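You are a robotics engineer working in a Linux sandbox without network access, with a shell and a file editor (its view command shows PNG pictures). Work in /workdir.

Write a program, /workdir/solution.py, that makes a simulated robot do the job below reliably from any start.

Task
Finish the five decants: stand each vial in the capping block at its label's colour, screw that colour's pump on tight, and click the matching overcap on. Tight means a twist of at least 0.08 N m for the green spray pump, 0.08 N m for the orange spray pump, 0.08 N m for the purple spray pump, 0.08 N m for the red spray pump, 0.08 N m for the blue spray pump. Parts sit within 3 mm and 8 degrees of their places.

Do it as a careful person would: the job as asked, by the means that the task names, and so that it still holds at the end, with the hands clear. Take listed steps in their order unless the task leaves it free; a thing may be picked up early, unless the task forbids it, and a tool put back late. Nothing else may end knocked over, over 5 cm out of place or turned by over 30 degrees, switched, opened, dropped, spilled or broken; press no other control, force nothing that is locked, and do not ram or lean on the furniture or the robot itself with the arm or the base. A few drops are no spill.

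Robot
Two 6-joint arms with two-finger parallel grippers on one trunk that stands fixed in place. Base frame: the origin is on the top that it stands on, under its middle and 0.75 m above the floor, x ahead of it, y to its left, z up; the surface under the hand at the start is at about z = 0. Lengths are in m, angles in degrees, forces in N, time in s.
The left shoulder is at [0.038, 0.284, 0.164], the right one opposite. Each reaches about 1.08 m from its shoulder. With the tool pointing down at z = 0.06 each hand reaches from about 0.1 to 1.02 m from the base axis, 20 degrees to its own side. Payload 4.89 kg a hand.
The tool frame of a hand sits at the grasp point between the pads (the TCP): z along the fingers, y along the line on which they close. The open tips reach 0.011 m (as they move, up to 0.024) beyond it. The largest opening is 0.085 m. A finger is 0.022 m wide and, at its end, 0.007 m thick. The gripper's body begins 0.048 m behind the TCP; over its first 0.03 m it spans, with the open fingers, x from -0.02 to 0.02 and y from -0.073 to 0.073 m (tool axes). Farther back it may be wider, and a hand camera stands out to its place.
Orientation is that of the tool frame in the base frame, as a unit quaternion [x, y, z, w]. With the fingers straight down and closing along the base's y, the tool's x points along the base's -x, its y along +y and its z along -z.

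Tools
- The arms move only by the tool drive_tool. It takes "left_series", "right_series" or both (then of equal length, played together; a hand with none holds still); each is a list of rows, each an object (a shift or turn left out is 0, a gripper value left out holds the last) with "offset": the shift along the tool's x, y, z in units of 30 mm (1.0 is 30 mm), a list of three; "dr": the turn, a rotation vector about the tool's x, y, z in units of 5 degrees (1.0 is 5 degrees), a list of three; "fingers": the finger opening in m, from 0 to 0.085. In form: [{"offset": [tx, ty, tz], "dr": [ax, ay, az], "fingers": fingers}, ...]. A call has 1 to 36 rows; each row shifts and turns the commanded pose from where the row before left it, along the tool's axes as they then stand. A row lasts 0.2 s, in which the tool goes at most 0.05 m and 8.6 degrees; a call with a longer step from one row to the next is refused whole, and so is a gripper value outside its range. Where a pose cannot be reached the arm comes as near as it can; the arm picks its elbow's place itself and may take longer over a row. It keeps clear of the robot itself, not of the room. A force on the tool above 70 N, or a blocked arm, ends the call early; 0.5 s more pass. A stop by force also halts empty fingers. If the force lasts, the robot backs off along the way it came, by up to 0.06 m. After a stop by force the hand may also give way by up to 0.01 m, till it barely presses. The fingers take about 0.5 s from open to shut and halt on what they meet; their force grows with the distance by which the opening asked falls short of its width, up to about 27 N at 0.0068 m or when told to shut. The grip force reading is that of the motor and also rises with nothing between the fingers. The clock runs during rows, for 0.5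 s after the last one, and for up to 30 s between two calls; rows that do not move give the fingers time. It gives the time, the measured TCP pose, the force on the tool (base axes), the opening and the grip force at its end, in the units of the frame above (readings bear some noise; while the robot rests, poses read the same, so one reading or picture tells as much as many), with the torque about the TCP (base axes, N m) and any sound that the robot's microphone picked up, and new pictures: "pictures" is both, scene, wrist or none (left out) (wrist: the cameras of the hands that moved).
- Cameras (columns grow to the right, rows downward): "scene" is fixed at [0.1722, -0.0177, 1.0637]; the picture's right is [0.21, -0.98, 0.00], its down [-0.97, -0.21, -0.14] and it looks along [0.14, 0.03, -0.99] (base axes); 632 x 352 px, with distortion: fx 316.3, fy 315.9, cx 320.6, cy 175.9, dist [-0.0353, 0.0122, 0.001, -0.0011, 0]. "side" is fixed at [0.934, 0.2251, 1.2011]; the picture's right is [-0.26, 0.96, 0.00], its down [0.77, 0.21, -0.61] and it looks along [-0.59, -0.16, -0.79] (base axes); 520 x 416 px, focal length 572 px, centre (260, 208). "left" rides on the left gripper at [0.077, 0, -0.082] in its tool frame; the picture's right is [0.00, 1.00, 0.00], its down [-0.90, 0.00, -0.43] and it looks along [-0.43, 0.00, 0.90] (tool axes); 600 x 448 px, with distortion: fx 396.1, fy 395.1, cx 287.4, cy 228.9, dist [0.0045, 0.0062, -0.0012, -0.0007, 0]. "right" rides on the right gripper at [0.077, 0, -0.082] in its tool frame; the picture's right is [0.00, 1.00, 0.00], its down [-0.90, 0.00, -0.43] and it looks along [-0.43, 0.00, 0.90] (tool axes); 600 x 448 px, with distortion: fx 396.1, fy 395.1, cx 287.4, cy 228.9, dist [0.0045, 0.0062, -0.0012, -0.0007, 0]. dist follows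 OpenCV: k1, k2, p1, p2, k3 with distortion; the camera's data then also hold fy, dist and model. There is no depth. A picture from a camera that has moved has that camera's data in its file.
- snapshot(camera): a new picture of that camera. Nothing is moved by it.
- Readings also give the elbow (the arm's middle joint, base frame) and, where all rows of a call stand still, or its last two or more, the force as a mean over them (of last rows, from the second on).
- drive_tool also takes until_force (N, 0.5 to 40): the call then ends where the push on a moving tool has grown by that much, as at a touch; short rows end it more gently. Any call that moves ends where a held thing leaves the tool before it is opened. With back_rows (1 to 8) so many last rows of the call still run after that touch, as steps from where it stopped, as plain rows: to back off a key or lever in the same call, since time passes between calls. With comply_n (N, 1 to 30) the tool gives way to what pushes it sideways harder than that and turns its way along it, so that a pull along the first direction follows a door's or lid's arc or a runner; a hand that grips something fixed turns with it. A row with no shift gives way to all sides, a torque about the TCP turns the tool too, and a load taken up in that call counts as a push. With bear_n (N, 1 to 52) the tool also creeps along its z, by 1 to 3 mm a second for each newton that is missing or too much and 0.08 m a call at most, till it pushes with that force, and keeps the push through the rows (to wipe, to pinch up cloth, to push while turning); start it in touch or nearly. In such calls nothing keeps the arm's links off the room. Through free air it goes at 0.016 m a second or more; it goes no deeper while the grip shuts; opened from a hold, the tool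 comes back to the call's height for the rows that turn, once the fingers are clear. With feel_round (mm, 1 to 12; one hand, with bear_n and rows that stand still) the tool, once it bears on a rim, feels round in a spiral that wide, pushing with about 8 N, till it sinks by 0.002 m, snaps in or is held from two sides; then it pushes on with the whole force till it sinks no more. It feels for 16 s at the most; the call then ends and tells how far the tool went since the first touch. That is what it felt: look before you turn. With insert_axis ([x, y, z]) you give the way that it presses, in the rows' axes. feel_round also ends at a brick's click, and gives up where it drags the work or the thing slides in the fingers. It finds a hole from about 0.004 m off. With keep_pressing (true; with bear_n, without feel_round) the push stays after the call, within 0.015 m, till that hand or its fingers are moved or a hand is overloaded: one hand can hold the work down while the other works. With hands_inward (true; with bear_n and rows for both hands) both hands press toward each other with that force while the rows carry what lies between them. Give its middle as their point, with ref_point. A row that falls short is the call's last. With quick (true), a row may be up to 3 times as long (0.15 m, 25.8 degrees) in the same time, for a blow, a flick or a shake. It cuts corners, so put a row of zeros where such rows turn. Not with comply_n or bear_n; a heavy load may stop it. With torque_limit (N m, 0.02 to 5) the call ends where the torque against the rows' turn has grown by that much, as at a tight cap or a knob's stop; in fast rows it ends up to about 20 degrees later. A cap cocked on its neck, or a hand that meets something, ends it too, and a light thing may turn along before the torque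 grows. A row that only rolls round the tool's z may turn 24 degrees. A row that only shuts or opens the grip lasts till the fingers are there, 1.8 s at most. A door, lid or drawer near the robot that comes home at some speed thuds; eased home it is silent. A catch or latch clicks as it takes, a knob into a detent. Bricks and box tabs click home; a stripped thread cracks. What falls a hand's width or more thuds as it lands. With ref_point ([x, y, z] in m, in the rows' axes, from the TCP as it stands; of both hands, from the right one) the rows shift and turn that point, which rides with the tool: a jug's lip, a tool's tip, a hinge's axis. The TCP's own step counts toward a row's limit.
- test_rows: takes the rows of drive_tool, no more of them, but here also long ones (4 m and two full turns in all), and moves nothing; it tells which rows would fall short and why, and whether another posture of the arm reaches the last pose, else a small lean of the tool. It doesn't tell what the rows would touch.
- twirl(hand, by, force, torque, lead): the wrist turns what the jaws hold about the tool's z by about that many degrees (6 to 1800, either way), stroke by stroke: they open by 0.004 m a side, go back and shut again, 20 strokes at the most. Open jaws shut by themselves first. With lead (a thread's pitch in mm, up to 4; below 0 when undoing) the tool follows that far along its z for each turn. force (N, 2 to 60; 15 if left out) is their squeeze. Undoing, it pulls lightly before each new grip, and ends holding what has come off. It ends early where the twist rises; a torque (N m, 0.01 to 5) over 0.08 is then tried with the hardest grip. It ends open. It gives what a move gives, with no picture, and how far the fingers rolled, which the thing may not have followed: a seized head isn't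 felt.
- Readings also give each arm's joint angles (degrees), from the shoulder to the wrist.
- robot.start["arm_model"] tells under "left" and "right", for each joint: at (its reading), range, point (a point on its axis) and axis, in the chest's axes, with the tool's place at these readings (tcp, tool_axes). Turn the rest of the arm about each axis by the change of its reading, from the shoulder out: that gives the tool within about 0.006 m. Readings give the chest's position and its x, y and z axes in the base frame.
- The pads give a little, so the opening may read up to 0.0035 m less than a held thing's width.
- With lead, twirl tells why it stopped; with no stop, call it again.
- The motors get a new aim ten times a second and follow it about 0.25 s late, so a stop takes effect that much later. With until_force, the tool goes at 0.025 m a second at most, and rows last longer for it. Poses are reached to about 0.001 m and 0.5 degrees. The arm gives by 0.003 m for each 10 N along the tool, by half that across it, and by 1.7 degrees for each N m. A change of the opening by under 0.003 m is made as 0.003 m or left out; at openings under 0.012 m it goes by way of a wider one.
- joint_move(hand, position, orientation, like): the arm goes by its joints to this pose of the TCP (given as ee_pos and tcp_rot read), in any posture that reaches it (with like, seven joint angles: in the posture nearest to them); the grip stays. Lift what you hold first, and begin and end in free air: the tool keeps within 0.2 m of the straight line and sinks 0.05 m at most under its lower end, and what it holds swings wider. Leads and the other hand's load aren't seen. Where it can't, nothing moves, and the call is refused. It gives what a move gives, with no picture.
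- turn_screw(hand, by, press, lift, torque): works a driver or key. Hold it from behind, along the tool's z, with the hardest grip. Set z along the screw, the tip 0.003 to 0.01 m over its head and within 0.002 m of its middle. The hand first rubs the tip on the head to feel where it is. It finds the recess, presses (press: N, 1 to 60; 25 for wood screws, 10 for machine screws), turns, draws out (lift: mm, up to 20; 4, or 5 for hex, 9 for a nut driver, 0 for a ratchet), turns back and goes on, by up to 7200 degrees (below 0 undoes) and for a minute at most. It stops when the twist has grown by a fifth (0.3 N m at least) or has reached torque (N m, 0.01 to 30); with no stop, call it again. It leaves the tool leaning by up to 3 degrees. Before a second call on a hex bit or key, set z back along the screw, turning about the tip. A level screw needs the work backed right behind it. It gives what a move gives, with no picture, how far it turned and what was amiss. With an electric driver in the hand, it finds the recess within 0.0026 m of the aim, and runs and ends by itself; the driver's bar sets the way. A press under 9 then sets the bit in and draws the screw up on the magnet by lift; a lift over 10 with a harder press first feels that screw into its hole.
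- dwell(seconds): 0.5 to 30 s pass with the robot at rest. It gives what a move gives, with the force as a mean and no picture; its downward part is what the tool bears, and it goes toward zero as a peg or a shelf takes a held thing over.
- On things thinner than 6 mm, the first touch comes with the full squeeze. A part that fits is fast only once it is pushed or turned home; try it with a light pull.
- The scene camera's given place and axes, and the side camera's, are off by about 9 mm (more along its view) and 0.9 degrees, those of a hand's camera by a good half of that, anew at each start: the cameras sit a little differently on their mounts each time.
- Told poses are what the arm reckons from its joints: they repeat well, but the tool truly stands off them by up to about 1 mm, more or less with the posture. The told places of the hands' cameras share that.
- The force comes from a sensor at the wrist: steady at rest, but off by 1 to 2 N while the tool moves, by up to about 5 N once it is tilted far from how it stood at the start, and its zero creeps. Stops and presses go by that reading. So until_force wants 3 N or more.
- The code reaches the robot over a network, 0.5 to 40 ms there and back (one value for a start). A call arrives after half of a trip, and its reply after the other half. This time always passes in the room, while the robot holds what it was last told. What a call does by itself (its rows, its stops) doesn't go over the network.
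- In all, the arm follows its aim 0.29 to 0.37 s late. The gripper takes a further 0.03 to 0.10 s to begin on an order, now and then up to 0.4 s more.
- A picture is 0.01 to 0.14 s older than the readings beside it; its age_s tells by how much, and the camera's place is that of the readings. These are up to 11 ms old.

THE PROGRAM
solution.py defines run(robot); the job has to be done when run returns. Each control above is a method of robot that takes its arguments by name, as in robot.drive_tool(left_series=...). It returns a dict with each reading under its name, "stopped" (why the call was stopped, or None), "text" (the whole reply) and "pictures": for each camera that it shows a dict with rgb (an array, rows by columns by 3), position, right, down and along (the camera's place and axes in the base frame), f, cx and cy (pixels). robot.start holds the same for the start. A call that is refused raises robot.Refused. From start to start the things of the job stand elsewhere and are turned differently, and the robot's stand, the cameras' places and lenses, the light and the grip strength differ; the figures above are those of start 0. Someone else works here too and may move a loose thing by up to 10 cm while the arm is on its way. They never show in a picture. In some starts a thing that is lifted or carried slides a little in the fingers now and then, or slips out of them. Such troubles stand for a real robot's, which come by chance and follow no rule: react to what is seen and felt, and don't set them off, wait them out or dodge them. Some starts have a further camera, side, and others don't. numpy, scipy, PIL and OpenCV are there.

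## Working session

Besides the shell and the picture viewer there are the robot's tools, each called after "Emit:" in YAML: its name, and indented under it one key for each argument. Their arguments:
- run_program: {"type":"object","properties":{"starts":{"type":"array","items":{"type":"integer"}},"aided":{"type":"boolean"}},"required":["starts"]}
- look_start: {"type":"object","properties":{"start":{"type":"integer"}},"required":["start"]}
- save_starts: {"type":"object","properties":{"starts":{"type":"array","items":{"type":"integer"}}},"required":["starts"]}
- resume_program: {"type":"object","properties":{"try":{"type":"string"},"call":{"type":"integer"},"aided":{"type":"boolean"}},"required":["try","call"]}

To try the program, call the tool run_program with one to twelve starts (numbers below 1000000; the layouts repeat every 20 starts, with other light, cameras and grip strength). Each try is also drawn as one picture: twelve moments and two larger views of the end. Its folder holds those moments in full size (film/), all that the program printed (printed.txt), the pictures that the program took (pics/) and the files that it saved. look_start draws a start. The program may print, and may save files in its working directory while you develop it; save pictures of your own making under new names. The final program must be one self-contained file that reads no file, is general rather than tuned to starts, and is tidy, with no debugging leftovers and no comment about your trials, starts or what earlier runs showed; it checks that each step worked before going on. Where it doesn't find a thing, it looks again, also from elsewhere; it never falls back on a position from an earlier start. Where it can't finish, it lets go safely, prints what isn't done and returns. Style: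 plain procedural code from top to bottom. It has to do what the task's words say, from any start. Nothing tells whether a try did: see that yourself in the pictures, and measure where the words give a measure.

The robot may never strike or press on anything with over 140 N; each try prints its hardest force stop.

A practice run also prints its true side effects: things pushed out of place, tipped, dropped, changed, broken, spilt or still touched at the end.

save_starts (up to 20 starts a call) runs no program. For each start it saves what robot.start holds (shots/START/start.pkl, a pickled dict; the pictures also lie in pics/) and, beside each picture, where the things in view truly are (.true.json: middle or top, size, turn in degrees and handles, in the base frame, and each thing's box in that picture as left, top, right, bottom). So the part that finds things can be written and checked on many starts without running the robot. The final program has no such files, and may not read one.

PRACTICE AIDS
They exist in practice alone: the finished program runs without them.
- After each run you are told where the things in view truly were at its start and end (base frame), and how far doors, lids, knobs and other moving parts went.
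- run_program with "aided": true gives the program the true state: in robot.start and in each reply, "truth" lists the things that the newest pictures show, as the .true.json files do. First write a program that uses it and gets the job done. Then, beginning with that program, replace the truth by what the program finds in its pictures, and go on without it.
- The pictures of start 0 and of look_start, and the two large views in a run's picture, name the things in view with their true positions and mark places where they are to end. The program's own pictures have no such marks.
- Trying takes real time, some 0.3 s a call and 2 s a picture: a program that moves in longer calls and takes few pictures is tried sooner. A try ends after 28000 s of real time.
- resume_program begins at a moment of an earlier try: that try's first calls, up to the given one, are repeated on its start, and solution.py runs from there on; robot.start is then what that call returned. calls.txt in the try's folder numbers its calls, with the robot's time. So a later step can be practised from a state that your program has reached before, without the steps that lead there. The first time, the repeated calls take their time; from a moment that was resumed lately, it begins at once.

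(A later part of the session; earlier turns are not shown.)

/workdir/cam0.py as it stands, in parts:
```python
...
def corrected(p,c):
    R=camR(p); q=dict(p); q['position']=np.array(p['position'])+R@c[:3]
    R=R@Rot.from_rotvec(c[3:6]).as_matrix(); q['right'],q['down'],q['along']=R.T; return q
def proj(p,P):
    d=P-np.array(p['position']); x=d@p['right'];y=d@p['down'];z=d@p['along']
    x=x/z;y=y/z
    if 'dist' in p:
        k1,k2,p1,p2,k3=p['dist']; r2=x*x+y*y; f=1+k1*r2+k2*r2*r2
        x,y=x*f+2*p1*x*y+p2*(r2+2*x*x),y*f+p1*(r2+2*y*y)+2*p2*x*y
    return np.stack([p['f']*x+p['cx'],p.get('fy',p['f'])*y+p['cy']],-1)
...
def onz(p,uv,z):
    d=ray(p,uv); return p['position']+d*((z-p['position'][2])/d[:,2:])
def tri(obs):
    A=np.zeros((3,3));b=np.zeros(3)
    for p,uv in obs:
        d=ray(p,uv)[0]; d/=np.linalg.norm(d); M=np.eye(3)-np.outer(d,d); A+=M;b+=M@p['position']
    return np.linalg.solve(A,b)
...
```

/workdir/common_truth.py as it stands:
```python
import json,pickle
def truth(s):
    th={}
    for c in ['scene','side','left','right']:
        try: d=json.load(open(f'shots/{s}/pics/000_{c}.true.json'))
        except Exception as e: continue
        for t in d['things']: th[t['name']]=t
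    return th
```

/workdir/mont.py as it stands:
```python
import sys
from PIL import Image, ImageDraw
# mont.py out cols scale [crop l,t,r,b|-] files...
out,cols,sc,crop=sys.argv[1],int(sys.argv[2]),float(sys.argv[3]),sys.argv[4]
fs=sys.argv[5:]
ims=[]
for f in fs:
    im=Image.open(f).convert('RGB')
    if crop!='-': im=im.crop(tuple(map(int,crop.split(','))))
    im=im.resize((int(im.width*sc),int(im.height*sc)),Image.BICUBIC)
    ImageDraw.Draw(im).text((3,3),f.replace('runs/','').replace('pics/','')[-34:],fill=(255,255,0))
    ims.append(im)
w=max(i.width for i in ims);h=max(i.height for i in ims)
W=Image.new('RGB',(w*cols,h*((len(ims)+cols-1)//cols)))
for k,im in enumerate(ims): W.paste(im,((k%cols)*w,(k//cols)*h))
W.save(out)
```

View /workdir/v/a.png

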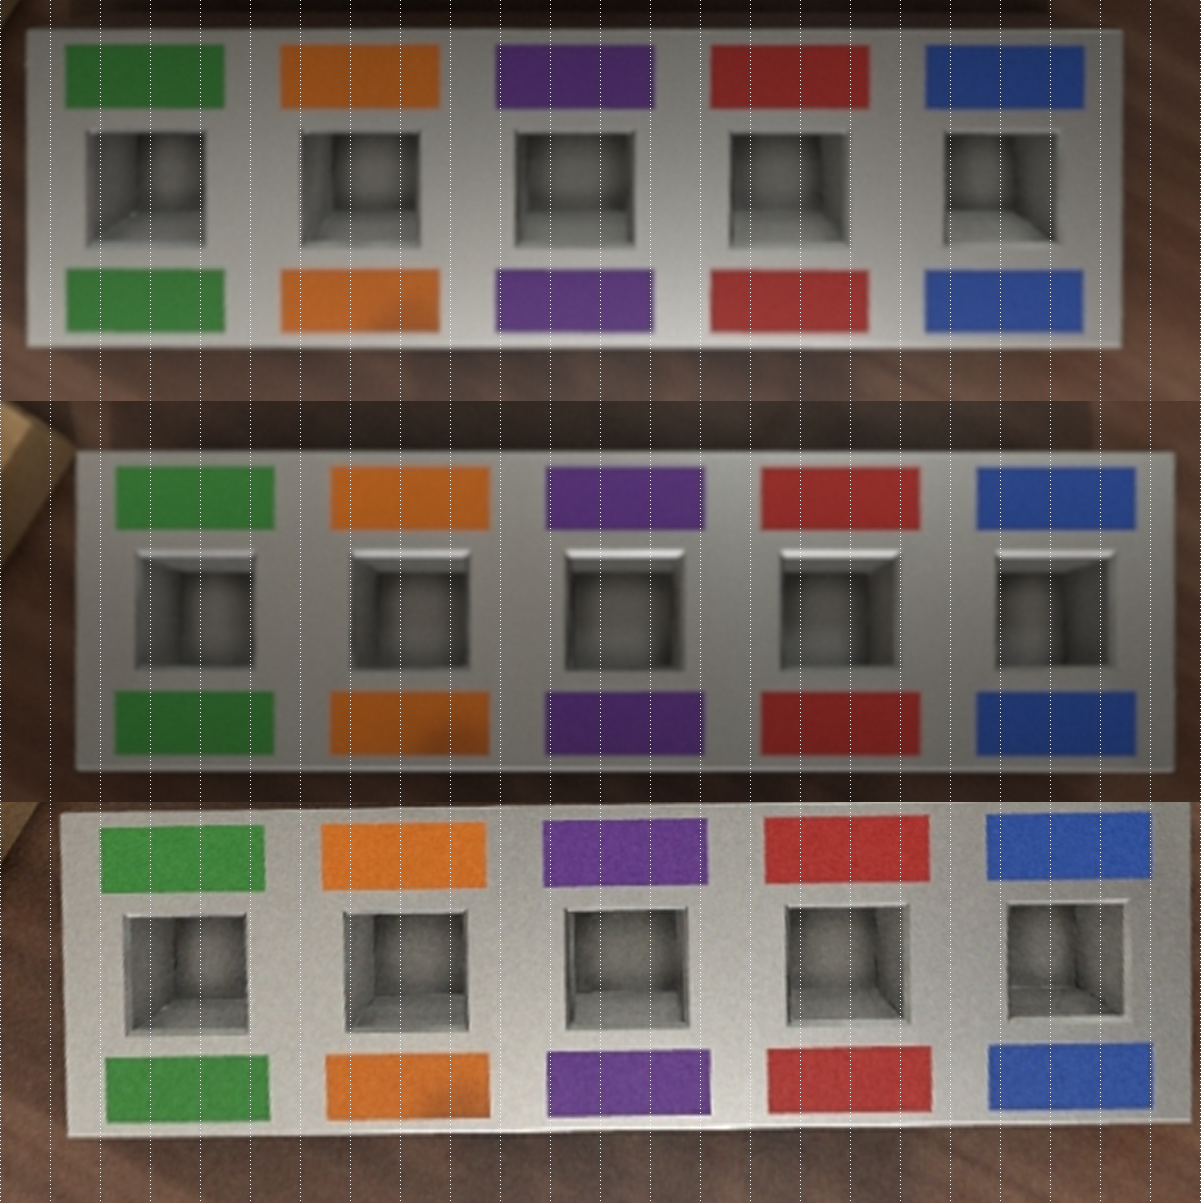

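```bash
cd /workdir; cat > t2.py <<'E'
from cam0 import *
import sys
V=[]
for f in sorted(glob.glob('runs/003_start0/r0*.pkl')):
    r=pickle.load(open(f,'rb'))
    for h,p in r['pictures'].items():
        if h in('left','right') and ('_v' in f or '010' in f): V.append((h,p,r))
def model(g):
    pitch,off,L,W=g; P=[];T=[]
    for k in range(5):
        for s in(-1,1):
            cx,cy=(k-2)*pitch,s*off
            for t in np.linspace(-.7,.7,6):
                for e in(-1,1): P.append([cx+t*L,cy+e*W,0]);T.append([1,0,0])
            for t in np.linspace(-.5,.5,3):
                for e in(-1,1): P.append([cx+e*L,cy+t*W,0]);T.append([0,1,0])
    return np.array(P),np.array(T,float)
def place(P,b):
    return Rot.from_euler('z',b[3]).apply(P)+b[:3]
def measure(p,P,T,reach):
    uv=proj(p,P); t=proj(p,P+1e-4*T)-uv; t/=np.linalg.norm(t,axis=1,keepdims=True); n=t[:,::-1]*[1,-1]
    s=np.arange(-reach,reach+.01,0.25)
    G=uv[:,None,None]+s[None,:,None,None]*n[:,None,None]+np.arange(-2,3)[None,None,:,None]*t[:,None,None]
    im=p['rgb'].astype('f4'); G=G.astype('f4').reshape(len(P),-1,2)
    pr=cv2.remap(im,G[...,0],G[...,1],cv2.INTER_LINEAR).reshape(len(P),len(s),5,3).mean(2)
    ch=pr-pr.mean(2,keepdims=True)
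    g=np.linalg.norm(ch[:,8:]-ch[:,:-8],axis=2); i=g.argmax(1); 
    w=np.clip(g-0.6*g.max(1,keepdims=True),0,None)*(abs(np.arange(g.shape[1])-i[:,None])<10); pos=(w*s[4:-4]).sum(1)/(w.sum(1)+1e-9)
    ok=(uv[:,0]>8)&(uv[:,0]<592)&(uv[:,1]>8)&(uv[:,1]<290)&(g.max(1)>8)&(i>1)&(i<g.shape[1]-2)
    return uv+pos[:,None]*n,n,ok
def blobs(p):
    im=cv2.GaussianBlur(p['rgb'],(0,0),0.7); hsv=cv2.cvtColor(im,cv2.COLOR_RGB2HSV_FULL).astype(float)
    H=hsv[...,0]*360/256;Sa=hsv[...,1]/255
    out=[]
    for k,(lo,hi) in enumerate([(90,150),(15,40),(255,290),(345,370),(205,235)]):
        m=(((H-lo)%360)<(hi-lo))&(Sa>(0.35 if k in(0,2,4) else 0.55))
        n,lab,st,ce=cv2.connectedComponentsWithStats(m.astype('u1'))
        for i in range(1,n):
            if st[i,4]>150 and st[i,1]>0 and st[i,1]+st[i,3]<295: out.append((k,ce[i]))
    return out
for hand in('left','right'):
    W=[v for v in V if v[0]==hand]
    x=np.r_[np.zeros(6),0.195,0.111,0.032,np.radians(119),0.0432,0.0225,0.016,0.00625]
    obs=[]
    for h,p,r in W:
        for k,c in blobs(p):
            for s in(-1,1):
                Q=np.array([[(k-2)*0.0432,s*0.0225,0]])
                if np.linalg.norm(onz(p,c,0.032)-place(Q,x[6:10]))<0.013: obs.append((p,Q,c))
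    f=lambda y:np.r_[np.concatenate([(proj(corrected(p,y[:6]),place(Q,y[6:10]))-c).ravel() for p,Q,c in obs]),y[:3]/0.005,(y[8]-0.032)/0.002]
    x[:10]=least_squares(f,x[:10],loss='soft_l1',x_scale=1e-3).x
    for reach in(5,3,3):
        P,T=model(x[10:]); M=[measure(corrected(p,x[:6]),place(P,x[6:10]),Rot.from_euler('z',x[9]).apply(T),reach) for h,p,r in W]
        def f(y):
            Q=place(model(y[10:])[0],y[6:10])
            return np.concatenate([((proj(corrected(p,y[:6]),Q)-uv)*n).sum(1)[ok] for (h,p,r),(uv,n,ok) in zip(W,M)]+[[(y[8]-0.032)/0.0002]])
        s=least_squares(f,x,loss='soft_l1',f_scale=0.5,x_scale=1e-3); x=s.x
        print(hand,np.round(x[:3]*1e3,2),np.round(np.degrees(x[3:6]),2),np.round(x[6:9]*1e3,2),np.degrees(x[9]).round(2),np.round(x[10:]*1e3,2),np.median(abs(s.fun)))
    pickle.dump(x,open(f'cal0_{hand}.pkl','wb'))
    for (h,p,r),(uv,n,ok) in zip(W,M):
        q=corrected(p,x[:6]); 
        s=least_squares(lambda b:((proj(q,place(P,b))-uv)*n).sum(1)[ok],x[6:10],loss='soft_l1',f_scale=0.3,x_scale=1e-3)
        print('   ',ok.sum(),np.round((s.x-x[6:10])[:3]*1e3,2),np.degrees(s.x[3]-x[9]).round(2),np.median(abs(s.fun)).round(3),p['age_s'])
E
python3 t2.py
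```

```text
left [ 4.19  0.9  -0.09] [-0.42  0.25 -0.31] [194.72 110.72  33.56] 119.31 [42.84 22.41 15.76  6.28] 0.17307572379222608
left [ 4.19  0.9  -0.1 ] [-0.42  0.25 -0.32] [194.72 110.72  33.56] 119.32 [42.84 22.41 15.76  6.28] 0.1735174597281971
left [ 4.19  0.9  -0.09] [-0.42  0.25 -0.32] [194.72 110.72  33.56] 119.32 [42.84 22.41 15.76  6.28] 0.17309288894180502
    180 [-0.11 -0.1  -0.13] 0.03 0.085 0.036
    180 [ 0.13 -0.02 -0.07] -0.0 0.132 0.019
    180 [ 0.05 -0.03 -0.12] 0.0 0.195 0.016
    121 [ 0.05  0.21 -0.02] -0.01 0.128 0.028
    153 [-0.01  0.1   0.08] 0.01 0.116 0.019
    180 [-0.06 -0.11 -0.01] -0.01 0.099 0.034
    180 [-0.    0.14  0.01] -0.02 0.075 0.041
    180 [ 0.12 -0.22  0.4 ] 0.02 0.119 0.047
    136 [0.01 0.   0.14] -0.05 0.14 0.028
right [-8.49 -3.32 47.02] [-0.89  3.14 -6.64] [195.09 112.01  32.  ] 127.19 [34.31 17.94 12.72  5.14] 0.07143458227521224
right [-8.09 -3.5  47.77] [-0.88  2.91 -6.17] [195.09 112.01  32.  ] 126.67 [34.14 17.85 12.66  5.11] 0.06687867853970095
right [-8.11 -3.49 47.72] [-0.88  2.92 -6.19] [195.09 112.01  32.  ] 126.7 [34.15 17.85 12.66  5.11] 0.06527498636078483
    180 [-0.02 -0.02  0.11] 0.01 0.068 0.047
    135 [-0.03  0.05 -0.11] -0.01 0.045 0.051
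    122 [ 0.03 -0.03  0.1 ] -0.01 0.055 0.033
```

```bash
cd /workdir; cat > grid.py <<'E'
import sys
from PIL import Image, ImageDraw
out=sys.argv[1]; sc=float(sys.argv[2]); ims=[]
for a in sys.argv[3:]:
    f,c=a.split(':'); l,t,r,b=map(int,c.split(','))
    im=Image.open(f).convert('RGB').crop((l,t,r,b)); im=im.point(lambda v:int(255*(v/255)**0.75)).resize((int((r-l)*sc),int((b-t)*sc)),Image.BICUBIC); d=ImageDraw.Draw(im)
    st=50 if sc<3 else 20
    for x in range(-(-l//st)*st,r,st):
        d.text(((x+.5-l)*sc,0),str(x),fill=(255,255,0))
        for y in range(-(-t//st)*st,b,st):
            X,Y=(x+.5-l)*sc,(y+.5-t)*sc; d.line([X-3,Y,X+3,Y],fill=(0,255,255)); d.line([X,Y-3,X,Y+3],fill=(0,255,255))
    for y in range(-(-t//st)*st,b,st): d.text((0,(y+.5-t)*sc),str(y),fill=(255,255,0))
    ims.append(im)
W=Image.new('RGB',(sum(i.width for i in ims),max(i.height for i in ims))); x=0
for i in ims: W.paste(i,(x,0)); x+=i.width
W.save(out)
E
P=runs/003_start0/pics; python3 grid.py v/a.png 1.4 $P/014_left.png:150,0,600,448 $P/016_left.png:150,0,600,448 $P/011_left.png:150,0,500,448
```

```text
(no output)
```

View /workdir/v/a.png

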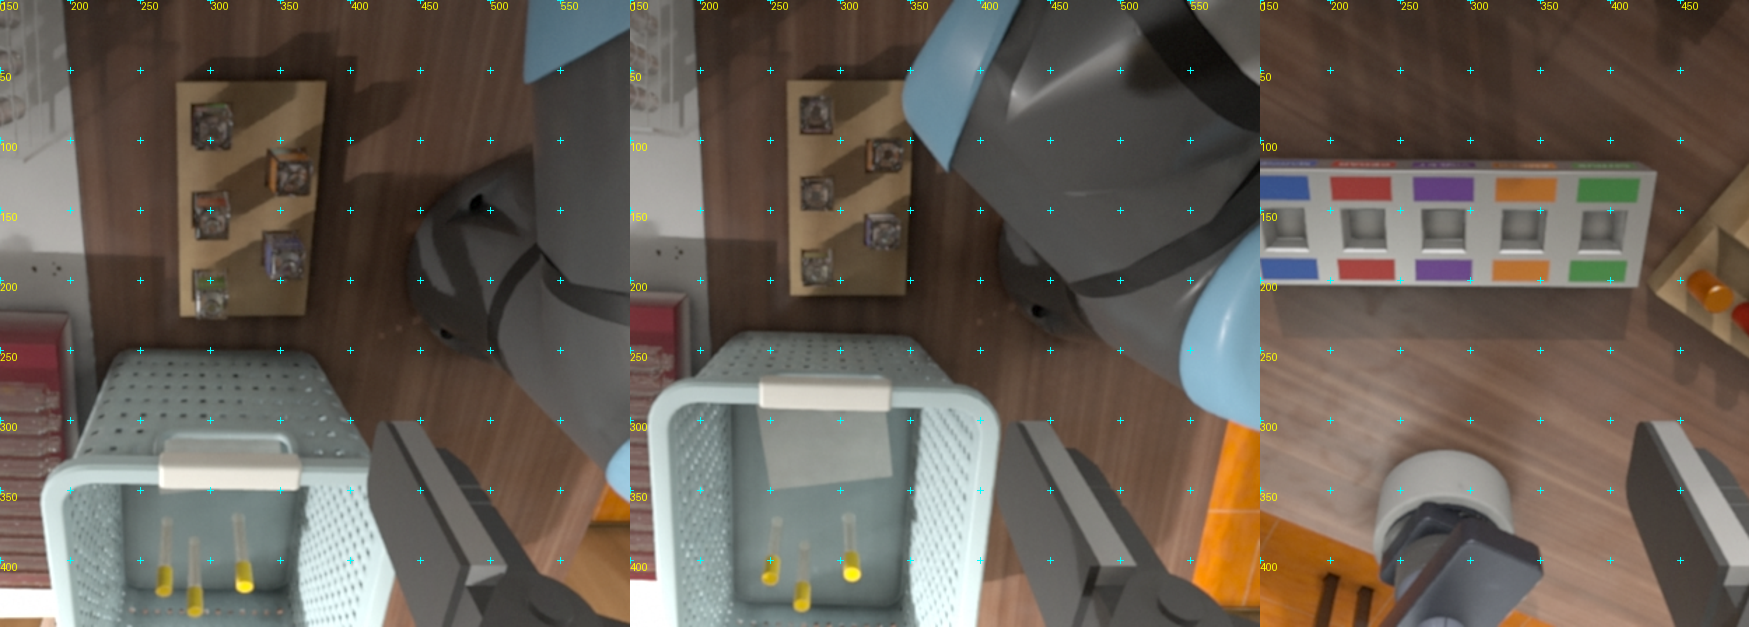

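```bash
cd /workdir; cat >> cam0.py <<'E'
import json
from PIL import Image
def load(f,cal=None):
    p={k:(np.array(v) if isinstance(v,list) else v) for k,v in json.load(open(f+'.json')).items()}
    p['rgb']=np.array(Image.open(f+'.png').convert('RGB'))
    return corrected(p,cal[:6]) if cal is not None else p
E
cat > t3.py <<'E'
from cam0 import *
from common_truth import truth
np.set_printoptions(precision=1,suppress=True)
c=pickle.load(open('cal0_left.pkl','rb'))
a=load('runs/003_start0/pics/014_left',c); b=load('runs/003_start0/pics/016_left',c)
for n,u,v in [('handle1',(264,323),(242,269)),('handle2',(364,323),(335,269)),('rack1',(276,58),(262,57)),('rack3',(279,225),(264,210)),('rack4',(367,225),(346,210))]:
    print(n,tri([(a,u),(b,v)])*1e3)
print('rack corners',onz(a,[(276,58),(382,57),(279,225),(367,225)],0.02)*1e3)
print('basket foot',onz(a,[(300,249)],0)*1e3)
p=load('runs/003_start0/pics/011_left',c); print('pole base',onz(p,[(283,321)],0)*1e3)
# across starts: triangulate by table edge position from scene cameras
for s in range(0):
    pass
E
python3 t3.py
python3 mont.py v/a.png 3 1.2 - shots/1/pics/000_side.png shots/4/pics/000_side.png shots/5/pics/000_side.png shots/8/pics/000_side.png shots/14/pics/000_side.png shots/19/pics/000_side.png
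```

```text
handle1 [310.5 476.  149.1]
handle2 [236.7 474.4 151.3]
rack1 [301.6 301.3  17.1]
rack3 [300.6 457.6  18.3]
rack4 [211.  456.3  21.2]
rack corners [[301.6 301.2  20. ]
 [212.6 300.3  20. ]
 [300.4 456.7  20. ]
 [211.  456.9  20. ]]
basket foot [[277.8 495.7   0. ]]
pole base [[42.1 22.8  0. ]]
```

View /workdir/v/a.png

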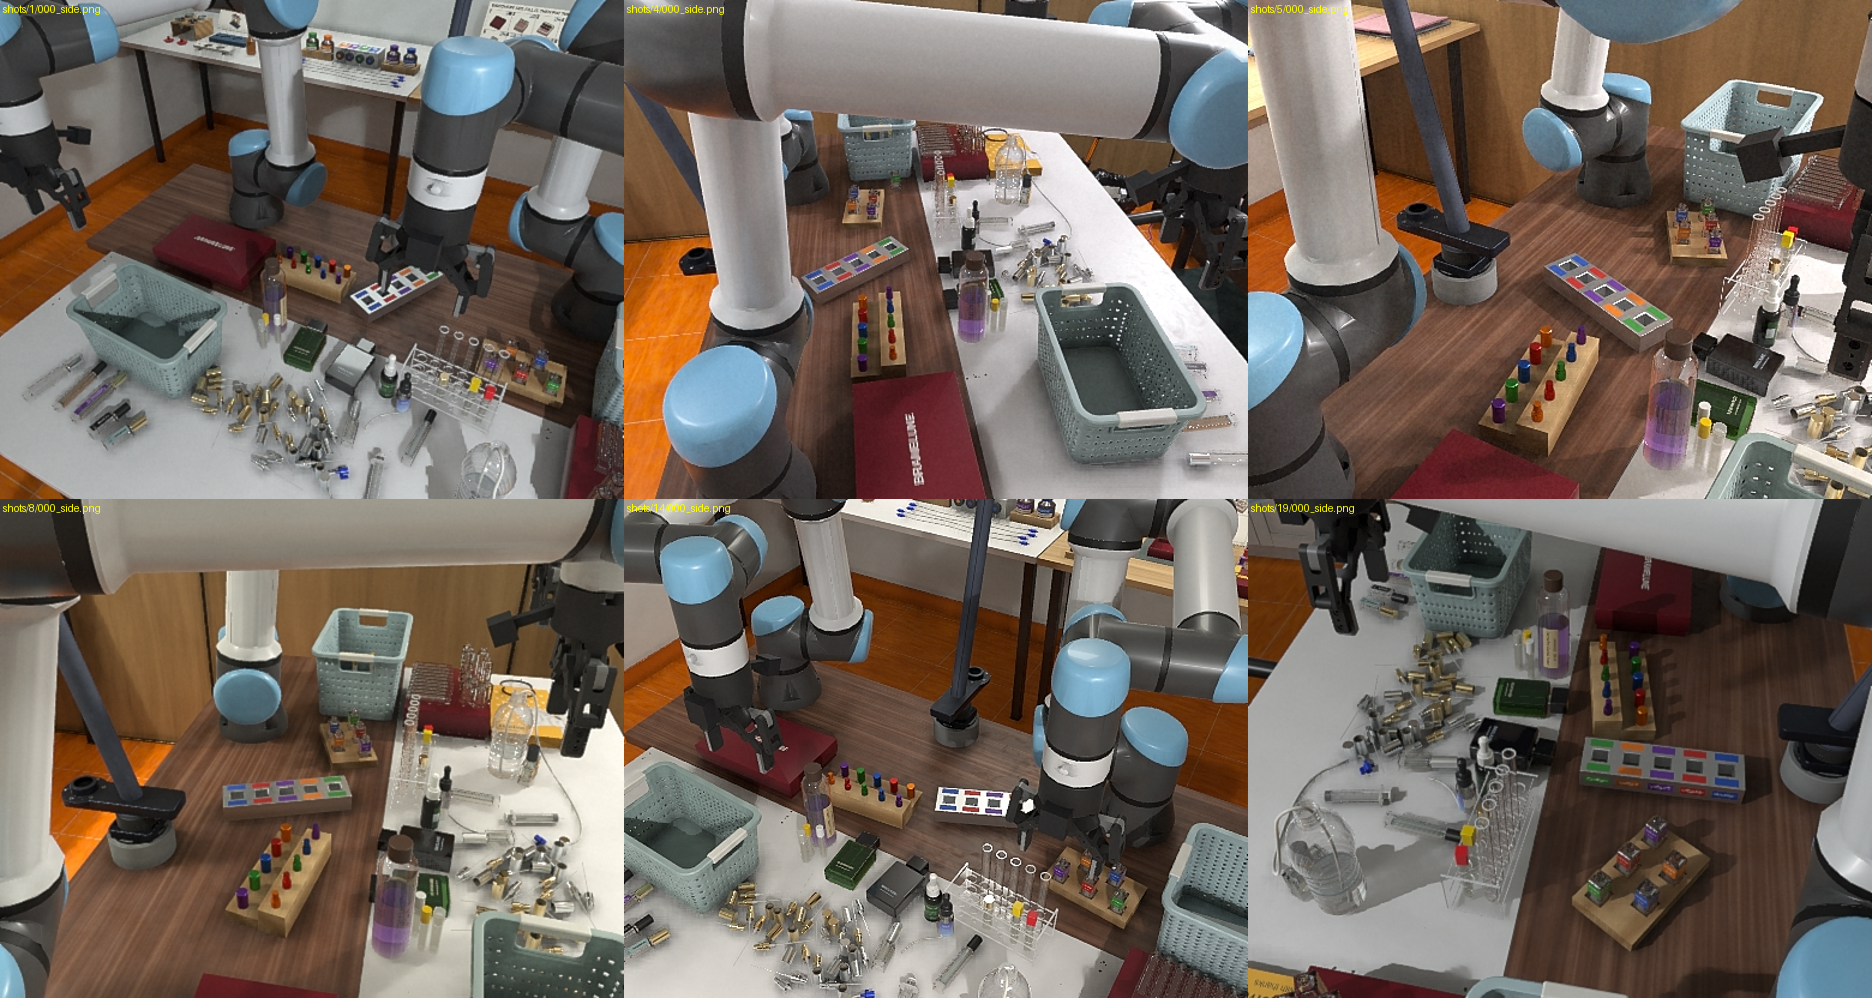

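```bash
cd /workdir; cat > lib0.py <<'E'
import numpy as np, pickle, json, os
from scipy.spatial.transform import Rotation as Rot
S={}
LOG=open('log.txt','w')
def log(*a): print(*a,file=LOG,flush=True)
def R_of(yaw,tilt=0,roll=0):
    return Rot.from_euler('z',yaw,degrees=True)*Rot.from_euler('x',180,degrees=True)*Rot.from_euler('y',tilt,degrees=True)*Rot.from_euler('x',roll,degrees=True)
def pose(h):
    r=S['r']; return np.array(r[h+'_ee_pos']),Rot.from_quat(r[h+'_tcp_rot'])
CMD={}
def rows(h,p,R,f=None,step=0.04):
    p0,R0=CMD[h]
    rv=(R0.inv()*R).as_rotvec(); n=int(max(1,np.ceil(np.linalg.norm(p-p0)/step),np.ceil(np.degrees(np.linalg.norm(rv))/8)))
    out=[]
    for i in range(n):
        Ri=R0*Rot.from_rotvec(rv*i/n)
        row={'offset':list(Ri.inv().apply((p-p0)/n)/0.03),'dr':list(np.degrees(rv)/n/5)}
        if f is not None: row['fingers']=f
        out.append(row)
    return out
def brief(h,r,tag=''):
    p,R=np.array(r[h+'_ee_pos']),Rot.from_quat(r[h+'_tcp_rot']); M=R.as_matrix()
    extra=[l for l in r['text'].split('\n') if not l.startswith(('left','right','chest','clock','stopped'))]
    log(f"#{S['n']} {r['clock']:.1f} {tag} {h[0]} p={np.round(p*1000,1).tolist()} yaw={np.degrees(np.arctan2(M[1,0],M[0,0])):.1f} z={np.round(np.degrees(M[:2,2]),1).tolist()} F={r[h+'_ft_force']} T={r[h+'_wrist_torque']} w={r[h+'_grip_width']} g={r[h+'_gripper_force']} {r['stopped'] or ''} {extra or ''}")
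def took(h,r,tag):
    S['r']=r; keep(r,tag); brief(h,r,tag); return r
def drive(h,rw,tag='',**k):
    p,R=CMD[h]
    for row in rw:
        p=p+R.apply(np.array(row.get('offset',[0,0,0]))*0.03); R=R*Rot.from_rotvec(np.radians(row.get('dr',[0,0,0]))*5)
    r=took(h,S['robot'].drive_tool(**{h+'_series':rw},**k),tag)
    m,M=pose(h)
    if r['stopped'] or np.linalg.norm(m-p)>0.003 or 'bear_n' in k: CMD[h]=(m,M)
    else: CMD[h]=(p+0.25*(m-p),R*Rot.from_rotvec(0.25*(R.inv()*M).as_rotvec()))
    return r
def keep(r,tag):
    S['n']=S.get('n',0)+1
    if r.get('pictures'):
        pickle.dump(r,open(f"r{S['n']:03d}_{tag.replace(' ','_')}.pkl",'wb'))
def go(h,p,R,f=None,pic=None,tag='',step=0.04,still=0,**k):
    if pic: k['pictures']=pic
    return drive(h,rows(h,np.array(p,float),R,f,step)+[{}]*still,tag+str(np.round(np.array(p)*1000).astype(int).tolist()).replace(' ',''),**k)
def snap(c,tag='snap'):
    r=S['robot'].snapshot(camera=c); keep(r,tag); return r
def twirl(h,**k):
    r=took(h,S['robot'].twirl(hand=h,**k),'twirl'); CMD[h]=pose(h); return r
def tru(r,*names):
    for t in r.get('truth',[]):
        if any(n in t['name'] for n in names): log('     T',t['name'],t['centre'],t['yaw'],t['tilt'],t['foot_top_z'])
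def aim(h,c,yaw,dist,tilt=0,up=0.15,tag='v',f=None):
    R=R_of(yaw,tilt)
    cam=np.array([0.077,0,-0.082]); al=np.array([-0.429,0,0.903]); dn=np.array([-0.903,0,-0.429])
    return go(h,np.array(c)-R.apply(cam+dist*(al-up*dn)),R,f,pic='wrist',tag=tag,still=1)
def init(robot):
    S['robot']=robot; S['r']=robot.start
    S['T']={t['name']:t for t in robot.start.get('truth',[])}
    for h in('left','right'): CMD[h]=pose(h)
def pocket(k,b=(0.1947,0.1107,119.3)):
    a=np.radians(b[2]); return np.array(b[:2])+(k-2)*0.043*np.array([np.cos(a),np.sin(a)])
E
cat lib0.py - > solution.py <<'E'
def run(robot):
    init(robot); L,Rr='left','right'
    go(Rr,[0.25,-0.1,0.25],R_of(300))
    aim(Rr,[0.05,0,0.1],0,0.22,10,tag='pole')
    aim(Rr,[0.05,0,0.1],-60,0.22,-10,tag='pole')
    go(Rr,[0.25,-0.15,0.25],R_of(270))
    v=np.array([0.281,0.434]); R=R_of(271,15)
    go(L,[0.3,0.36,0.22],R,f=0.036,pic='wrist')
    d=R.apply([0,0,1])
    go(L,[*(v+[0,-0.003]),0.10],R,pic='wrist')
    go(L,[*(v+[0,-0.003]),0.057],R,pic='wrist',step=0.02)
    snap('side')
E
sed -i 's/R=R_of(271,15)/R=R_of(271,-15)/' solution.py
cat >> solution.py <<'E'
    drive(L,[{'fingers':0.0}],'shut',pictures='wrist')
    r=go(L,[*(v+[0,-0.003]),0.13],R,pic='wrist',step=0.02); tru(r,'citrus')
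    R=R_of(29.3+270+90+0,-15) 
    R=R_of(299.3,-15)
    k=pocket(0); off=0.003*np.array([np.cos(np.radians(299.3)),np.sin(np.radians(299.3))])
    r=go(L,[*(k+off),0.13],R,pic='wrist'); tru(r,'citrus')
    r=go(L,[*(k+off),0.09],R,pic='wrist',still=2); tru(r,'citrus')
    r=go(L,[*(k+off),0.05],R,pic='wrist',step=0.004,until_force=5); tru(r,'citrus')
    drive(L,[{}]*2,'still')
    r=drive(L,[{'fingers':0.036}],'open',pictures='wrist'); tru(r,'citrus')
    r=go(L,[*(k+off),0.13],R,pic='wrist'); tru(r,'citrus')
E
```

```text
(no output)
```

Emit:
run_program:
  starts: [0]
  aided: true

```text
start 0: the program ran to its end; ended at 28 s after 16 calls; force stops 0; side effects: none; picture: runs/004_start0/film.png
truly, at the start (base frame, m): capping block middle [0.195, 0.111, 0.016], turned 119.0 degrees; citrus decant vial middle [0.28, 0.434, 0.034], turned -89.0 degrees; amber decant vial middle [0.233, 0.352, 0.034], turned -89.0 degrees; violet decant vial middle [0.281, 0.326, 0.034], turned -89.0 degrees; cedar decant vial middle [0.281, 0.38, 0.034], turned -89.0 degrees; marine decant vial middle [0.232, 0.406, 0.034], turned -89.0 degrees; green spray pump middle [0.285, -0.113, 0.036], turned -94.0 degrees; green overcap middle [0.233, -0.147, 0.034], turned -94.0 degrees; orange spray pump middle [0.28, -0.187, 0.036], turned -94.0 degrees; orange overcap middle [0.24, -0.036, 0.034], turned -94.0 degrees; purple spray pump middle [0.289, -0.039, 0.036], turned -94.0 degrees; purple overcap middle [0.23, -0.184, 0.034], turned -94.0 degrees; red spray pump middle [0.282, -0.15, 0.036], turned -94.0 degrees; red overcap middle [0.237, -0.073, 0.034], turned -94.0 degrees; blue spray pump middle [0.287, -0.076, 0.036], turned -94.0 degrees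; blue overcap middle [0.235, -0.11, 0.034], turned -94.0 degrees
truly, at the end (base frame, m): capping block middle [0.195, 0.111, 0.016], turned 119.0 degrees; citrus decant vial middle [0.237, 0.035, 0.04], turned -60.0 degrees; amber decant vial middle [0.233, 0.352, 0.034], turned -89.0 degrees; violet decant vial middle [0.281, 0.326, 0.034], turned -89.0 degrees; cedar decant vial middle [0.281, 0.38, 0.034], turned -89.0 degrees; marine decant vial middle [0.232, 0.406, 0.034], turned -89.0 degrees; green spray pump middle [0.285, -0.113, 0.036], turned -94.0 degrees; green overcap middle [0.233, -0.147, 0.034], turned -94.0 degrees; orange spray pump middle [0.28, -0.187, 0.036], turned -94.0 degrees; orange overcap middle [0.24, -0.036, 0.034], turned -94.0 degrees; purple spray pump middle [0.289, -0.039, 0.036], turned -94.0 degrees; purple overcap middle [0.23, -0.184, 0.034], turned -94.0 degrees; red spray pump middle [0.282, -0.15, 0.036], turned -94.0 degrees; red overcap middle [0.237, -0.073, 0.034], turned -94.0 degrees; blue spray pump middle [0.287, -0.076, 0.036], turned -94.0 degrees; blue overcap middle [0.235, -0.11, 0.034], turned -94.0 degrees
```

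```bash
cd /workdir; cat runs/004_start0/log.txt;  python3 mont.py v/a.png 4 0.75 - $(ls runs/004_start0/pics/*.png | tail -n +5)
```

```text
#1 3.9 [250,-100,250] r p=[249.7, -100.1, 250.3] yaw=-60.0 z=[0.1, 0.2] F=[-0.2, -0.7, 0.4] T=[0.11, -0.03, 0.0] w=0.0853 g=0.1  
#2 6.0 pole[15,0,227] r p=[36.9, -9.2, 229.2] yaw=-5.6 z=[9.1, -0.4] F=[-0.6, -0.1, 0.2] T=[0.03, -0.07, 0.02] w=0.0853 g=0.1  
#3 8.5 pole[55,-9,231] r p=[55.0, -8.9, 231.2] yaw=-59.9 z=[-5.3, 8.4] F=[-0.5, -1.5, -0.3] T=[0.23, -0.07, -0.05] w=0.0853 g=0.1  
#4 10.5 [250,-150,250] r p=[249.4, -150.9, 249.6] yaw=-90.0 z=[-0.1, 0.4] F=[-1.0, -0.5, 1.0] T=[0.07, -0.14, 0.0] w=0.0853 g=0.0  
#5 13.5 [300,360,220] l p=[299.5, 360.1, 220.0] yaw=-88.9 z=[-0.3, 14.8] F=[0.2, 0.6, 1.2] T=[-0.11, 0.0, 0.02] w=0.0364 g=0.1  
#6 14.9 [281,431,100] l p=[280.7, 430.9, 100.2] yaw=-89.0 z=[-0.4, 14.7] F=[0.5, 0.6, 1.3] T=[-0.15, 0.07, 0.02] w=0.0364 g=0.0  
#7 16.1 [281,431,57] l p=[280.8, 431.0, 68.6] yaw=-89.0 z=[-0.3, 14.9] F=[0.7, 0.4, 0.3] T=[-0.08, 0.1, 0.03] w=0.0364 g=0.1  
#9 17.2 shut l p=[280.8, 431.0, 68.7] yaw=-89.0 z=[-0.3, 14.9] F=[0.0, 0.5, -0.4] T=[-0.02, 0.02, 0.01] w=0.0211 g=26.6  
#10 18.6 [281,431,130] l p=[280.9, 430.6, 129.6] yaw=-89.0 z=[-0.4, 14.8] F=[0.2, -0.6, -0.3] T=[0.08, 0.01, 0.02] w=0.0211 g=27.1  
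     T citrus decant vial [0.281, 0.434, 0.095] -88.0 0 [0.067, 0.122]
#11 21.6 [238,33,130] l p=[238.1, 33.1, 131.4] yaw=-60.8 z=[-7.2, 12.8] F=[0.1, 0.3, 0.4] T=[-0.09, -0.01, 0.02] w=0.0211 g=26.7  
     T citrus decant vial [0.237, 0.035, 0.096] -60.0 0 [0.068, 0.124]
#12 23.0 [238,33,90] l p=[238.4, 33.8, 90.9] yaw=-60.8 z=[-7.2, 12.8] F=[0.0, -0.4, 0.7] T=[0.02, -0.04, -0.01] w=0.0211 g=27.0  
     T citrus decant vial [0.237, 0.036, 0.056] -60.0 0 [0.028, 0.083]
#13 24.8 [238,33,50] l p=[238.4, 33.2, 74.8] yaw=-60.8 z=[-7.2, 12.8] F=[0.3, -0.1, 1.3] T=[-0.02, 0.03, 0.0] w=0.0211 g=27.0 stopped in row 6 (left hand): the force on the tool changed by as much as was asked; the commanded pose now lies on the row's line, as far along as the tool got 
     T citrus decant vial [0.237, 0.036, 0.04] -60.0 0 [0.012, 0.067]
#14 25.8 still l p=[238.4, 33.2, 74.7] yaw=-60.8 z=[-7.2, 12.8] F=[0.1, -0.2, 1.2] T=[0.0, 0.01, 0.0] w=0.0211 g=27.2  
#15 26.8 open l p=[238.4, 33.2, 74.7] yaw=-60.4 z=[-7.3, 12.7] F=[-0.2, 0.0, 0.4] T=[-0.01, -0.04, 0.01] w=0.0364 g=0.1  
     T citrus decant vial [0.237, 0.035, 0.04] -60.0 0 [0.012, 0.067]
#16 27.8 [238,33,130] l p=[238.5, 32.8, 130.2] yaw=-60.4 z=[-7.3, 12.7] F=[0.5, 0.1, 0.1] T=[-0.01, 0.06, 0.02] w=0.0364 g=0.0  
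     T citrus decant vial [0.237, 0.035, 0.04] -60.0 0 [0.012, 0.067]
```

View /workdir/v/a.png

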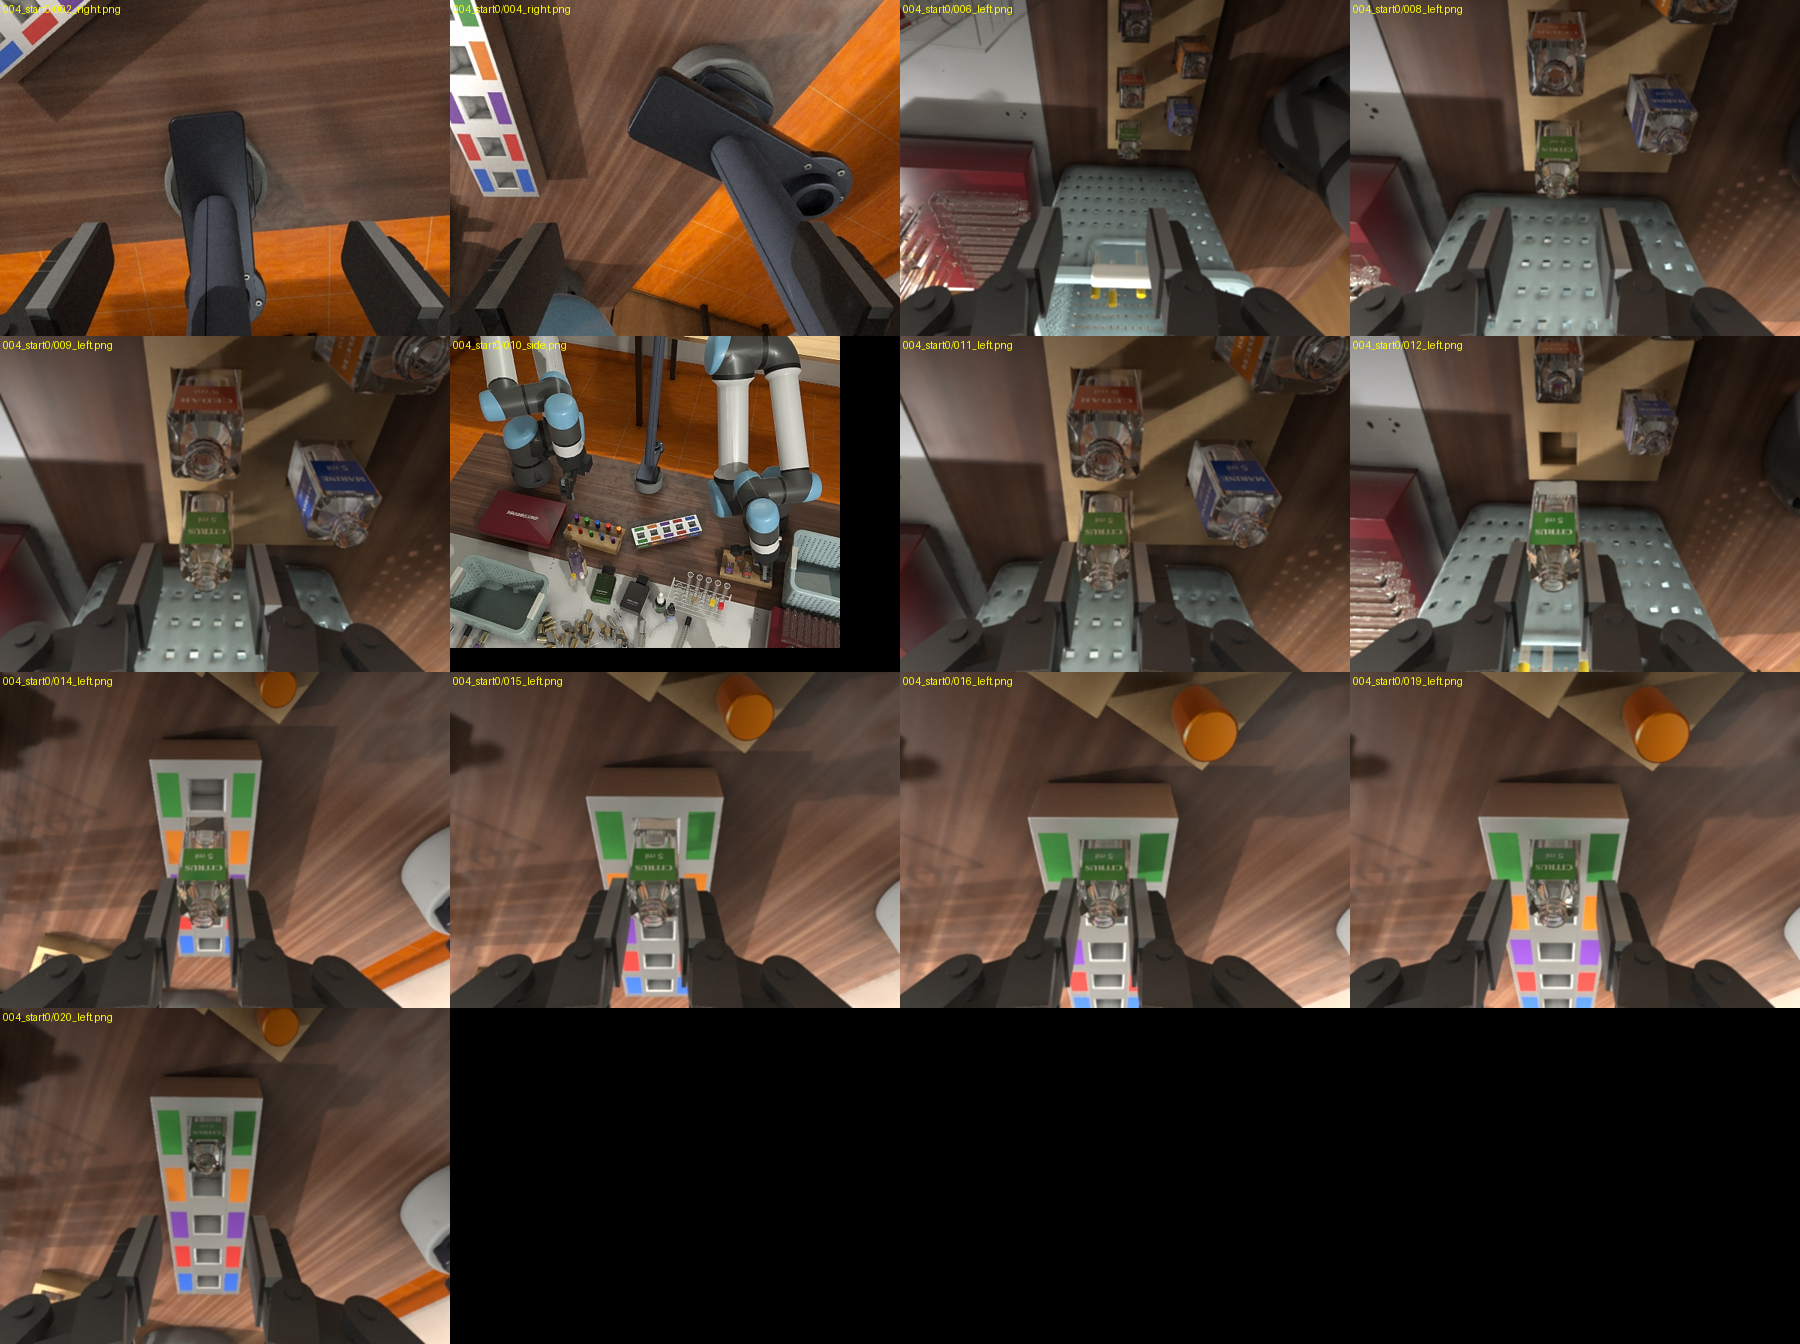

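```bash
cd /workdir; python3 - <<'E'
import pickle,glob
for f in sorted(glob.glob('runs/004_start0/r00[267]*.pkl')):
    r=pickle.load(open(f,'rb')); print(f); print('\n'.join(l for l in r['text'].split('\n') if 'joint' in l or not l.startswith(('left_','right_','chest'))))
from cam0 import *
np.set_printoptions(precision=1,suppress=True)
a=load('runs/004_start0/pics/002_right'); b=load('runs/004_start0/pics/004_right')
print(tri([(a,(229,153)),(b,(277,91))])*1e3, tri([(a,(322,150)),(b,(240,180))])*1e3)
E
```

```text
runs/004_start0/r002_pole[15,0,227].pkl
clock: 6.0
left_joint angles: [9.1, -0.6, 0.0, 90.4, 89.8, 90.0, 9.1]
right_joint angles: [79.8, -10.7, 0.0, 117.9, 108.3, 99.2, -94.7]
right hand out of reach, approached as far as the arm can: row 8 (row 8: the arm would meet the robot's body; short by 0.024 m and 6.0 degrees)
right joints allow a turn about the tool's z of: [10.0, 0.0]
runs/004_start0/r006_[281,431,100].pkl
clock: 14.9
left_joint angles: [-22.9, -39.1, 0.0, 154.7, 121.1, 103.9, 67.4]
right_joint angles: [30.8, -26.4, 0.0, 124.2, 98.1, 89.9, -59.3]
left joints allow a turn about the tool's z of: [240.0, -100.0]
runs/004_start0/r007_[281,431,57].pkl
clock: 16.1
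left_joint angles: [-22.7, -33.6, 0.0, 158.7, 130.7, 104.0, 67.5]
left hand out of reach, approached as far as the arm can: row 3 (row 3: the arm would meet the robot's body; short by 0.012 m and 0.0 degrees)
right_joint angles: [30.8, -26.4, 0.0, 124.2, 98.0, 89.9, -59.3]
left joints allow a turn about the tool's z of: [240.0, -100.0]
[  35.5   80.1 -309. ] [ 84.7 -24.5 183.8]
```

```bash
cd /workdir; cat >> lib0.py <<'E'
def test(h,*poses):
    p0,R0=CMD[h]; rw=[]
    for p,R in poses:
        rw.append({'offset':list(R0.inv().apply(np.array(p)-p0)/0.03),'dr':list(np.degrees((R0.inv()*R).as_rotvec())/5)}); p0,R0=np.array(p),R
    return S['robot'].test_rows(**{h+'_series':rw})
E
sed -i "s/if not l.startswith(('left','right','chest','clock','stopped'))/if not l.startswith(('left_','right_','chest','clock','stopped')) and 'joints allow' not in l/" lib0.py
cat lib0.py - > solution.py <<'E'
def run(robot):
    init(robot); L,Rr='left','right'
    go(L,[0.55,0.25,0.42],R_of(180))
    go(Rr,[0.28,0.0,0.25],R_of(270))
    seen=set()
    def code(r):
        t=r['text']
        if 'every row is in reach' in t: return '.'
        if len(seen)<4: seen.add(t); log(r)
        return 'B' if 'body' in t else 'O' if 'other' in t else 'x'
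    for yaw,lean in [(270,-15),(270,-25),(240,-20),(300,-20)]:
        log('right yaw',yaw,'lean',lean,'y=.25...5')
        for x in (0.35,0.30,0.25,0.20,0.16):
            R=R_of(yaw,lean)
            log(x,' '.join(code(test(Rr,([x,y,0.14],R),([x,y,0.057],R))) for y in (0.25,0.3,0.35,0.4,0.44,0.47,0.5)))
    for x,y in [(0.11,0),(0.125,0),(0.14,0),(0.11,0.05),(0.125,0.05),(0.11,0.1),(0.13,0.25),(0.12,-0.03)]:
        for lean,z in [(0,0.085),(-20,0.063)]:
            log('block',x,y,lean,' '.join(code(test(Rr,([0.25,y,0.16],R_of(270)),([0.25,y,0.16],R_of(yaw,lean)),([x,y,0.16],R_of(yaw,lean)),([x,y,z],R_of(yaw,lean)))) for yaw in (180,210,240,270,300,330,0,30,60)))
E
```

```text
(no output)
```

Emit:
run_program:
  starts: [0]

```text
start 0: the program ran to its end; ended at 8 s after 286 calls; force stops 0; side effects: none; picture: runs/005_start0/film.png
truly, at the start (base frame, m): capping block middle [0.195, 0.111, 0.016], turned 119.0 degrees; citrus decant vial middle [0.28, 0.434, 0.034], turned -89.0 degrees; amber decant vial middle [0.233, 0.352, 0.034], turned -89.0 degrees; violet decant vial middle [0.281, 0.326, 0.034], turned -89.0 degrees; cedar decant vial middle [0.281, 0.38, 0.034], turned -89.0 degrees; marine decant vial middle [0.232, 0.406, 0.034], turned -89.0 degrees; green spray pump middle [0.285, -0.113, 0.036], turned -94.0 degrees; green overcap middle [0.233, -0.147, 0.034], turned -94.0 degrees; orange spray pump middle [0.28, -0.187, 0.036], turned -94.0 degrees; orange overcap middle [0.24, -0.036, 0.034], turned -94.0 degrees; purple spray pump middle [0.289, -0.039, 0.036], turned -94.0 degrees; purple overcap middle [0.23, -0.184, 0.034], turned -94.0 degrees; red spray pump middle [0.282, -0.15, 0.036], turned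 -94.0 degrees; red overcap middle [0.237, -0.073, 0.034], turned -94.0 degrees; blue spray pump middle [0.287, -0.076, 0.036], turned -94.0 degrees; blue overcap middle [0.235, -0.11, 0.034], turned -94.0 degrees
truly, at the end (base frame, m): capping block middle [0.195, 0.111, 0.016], turned 119.0 degrees; citrus decant vial middle [0.28, 0.434, 0.034], turned -89.0 degrees; amber decant vial middle [0.233, 0.352, 0.034], turned -89.0 degrees; violet decant vial middle [0.281, 0.326, 0.034], turned -89.0 degrees; cedar decant vial middle [0.281, 0.38, 0.034], turned -89.0 degrees; marine decant vial middle [0.232, 0.406, 0.034], turned -89.0 degrees; green spray pump middle [0.285, -0.113, 0.036], turned -94.0 degrees; green overcap middle [0.233, -0.147, 0.034], turned -94.0 degrees; orange spray pump middle [0.28, -0.187, 0.036], turned -94.0 degrees; orange overcap middle [0.24, -0.036, 0.034], turned -94.0 degrees; purple spray pump middle [0.289, -0.039, 0.036], turned -94.0 degrees; purple overcap middle [0.23, -0.184, 0.034], turned -94.0 degrees; red spray pump middle [0.282, -0.15, 0.036], turned -94.0 degrees; red overcap middle [0.237, -0.073, 0.034], turned -94.0 degrees; blue spray pump middle [0.287, -0.076, 0.036], turned -94.0 degrees; blue overcap middle [0.235, -0.11, 0.034], turned -94.0 degrees
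```

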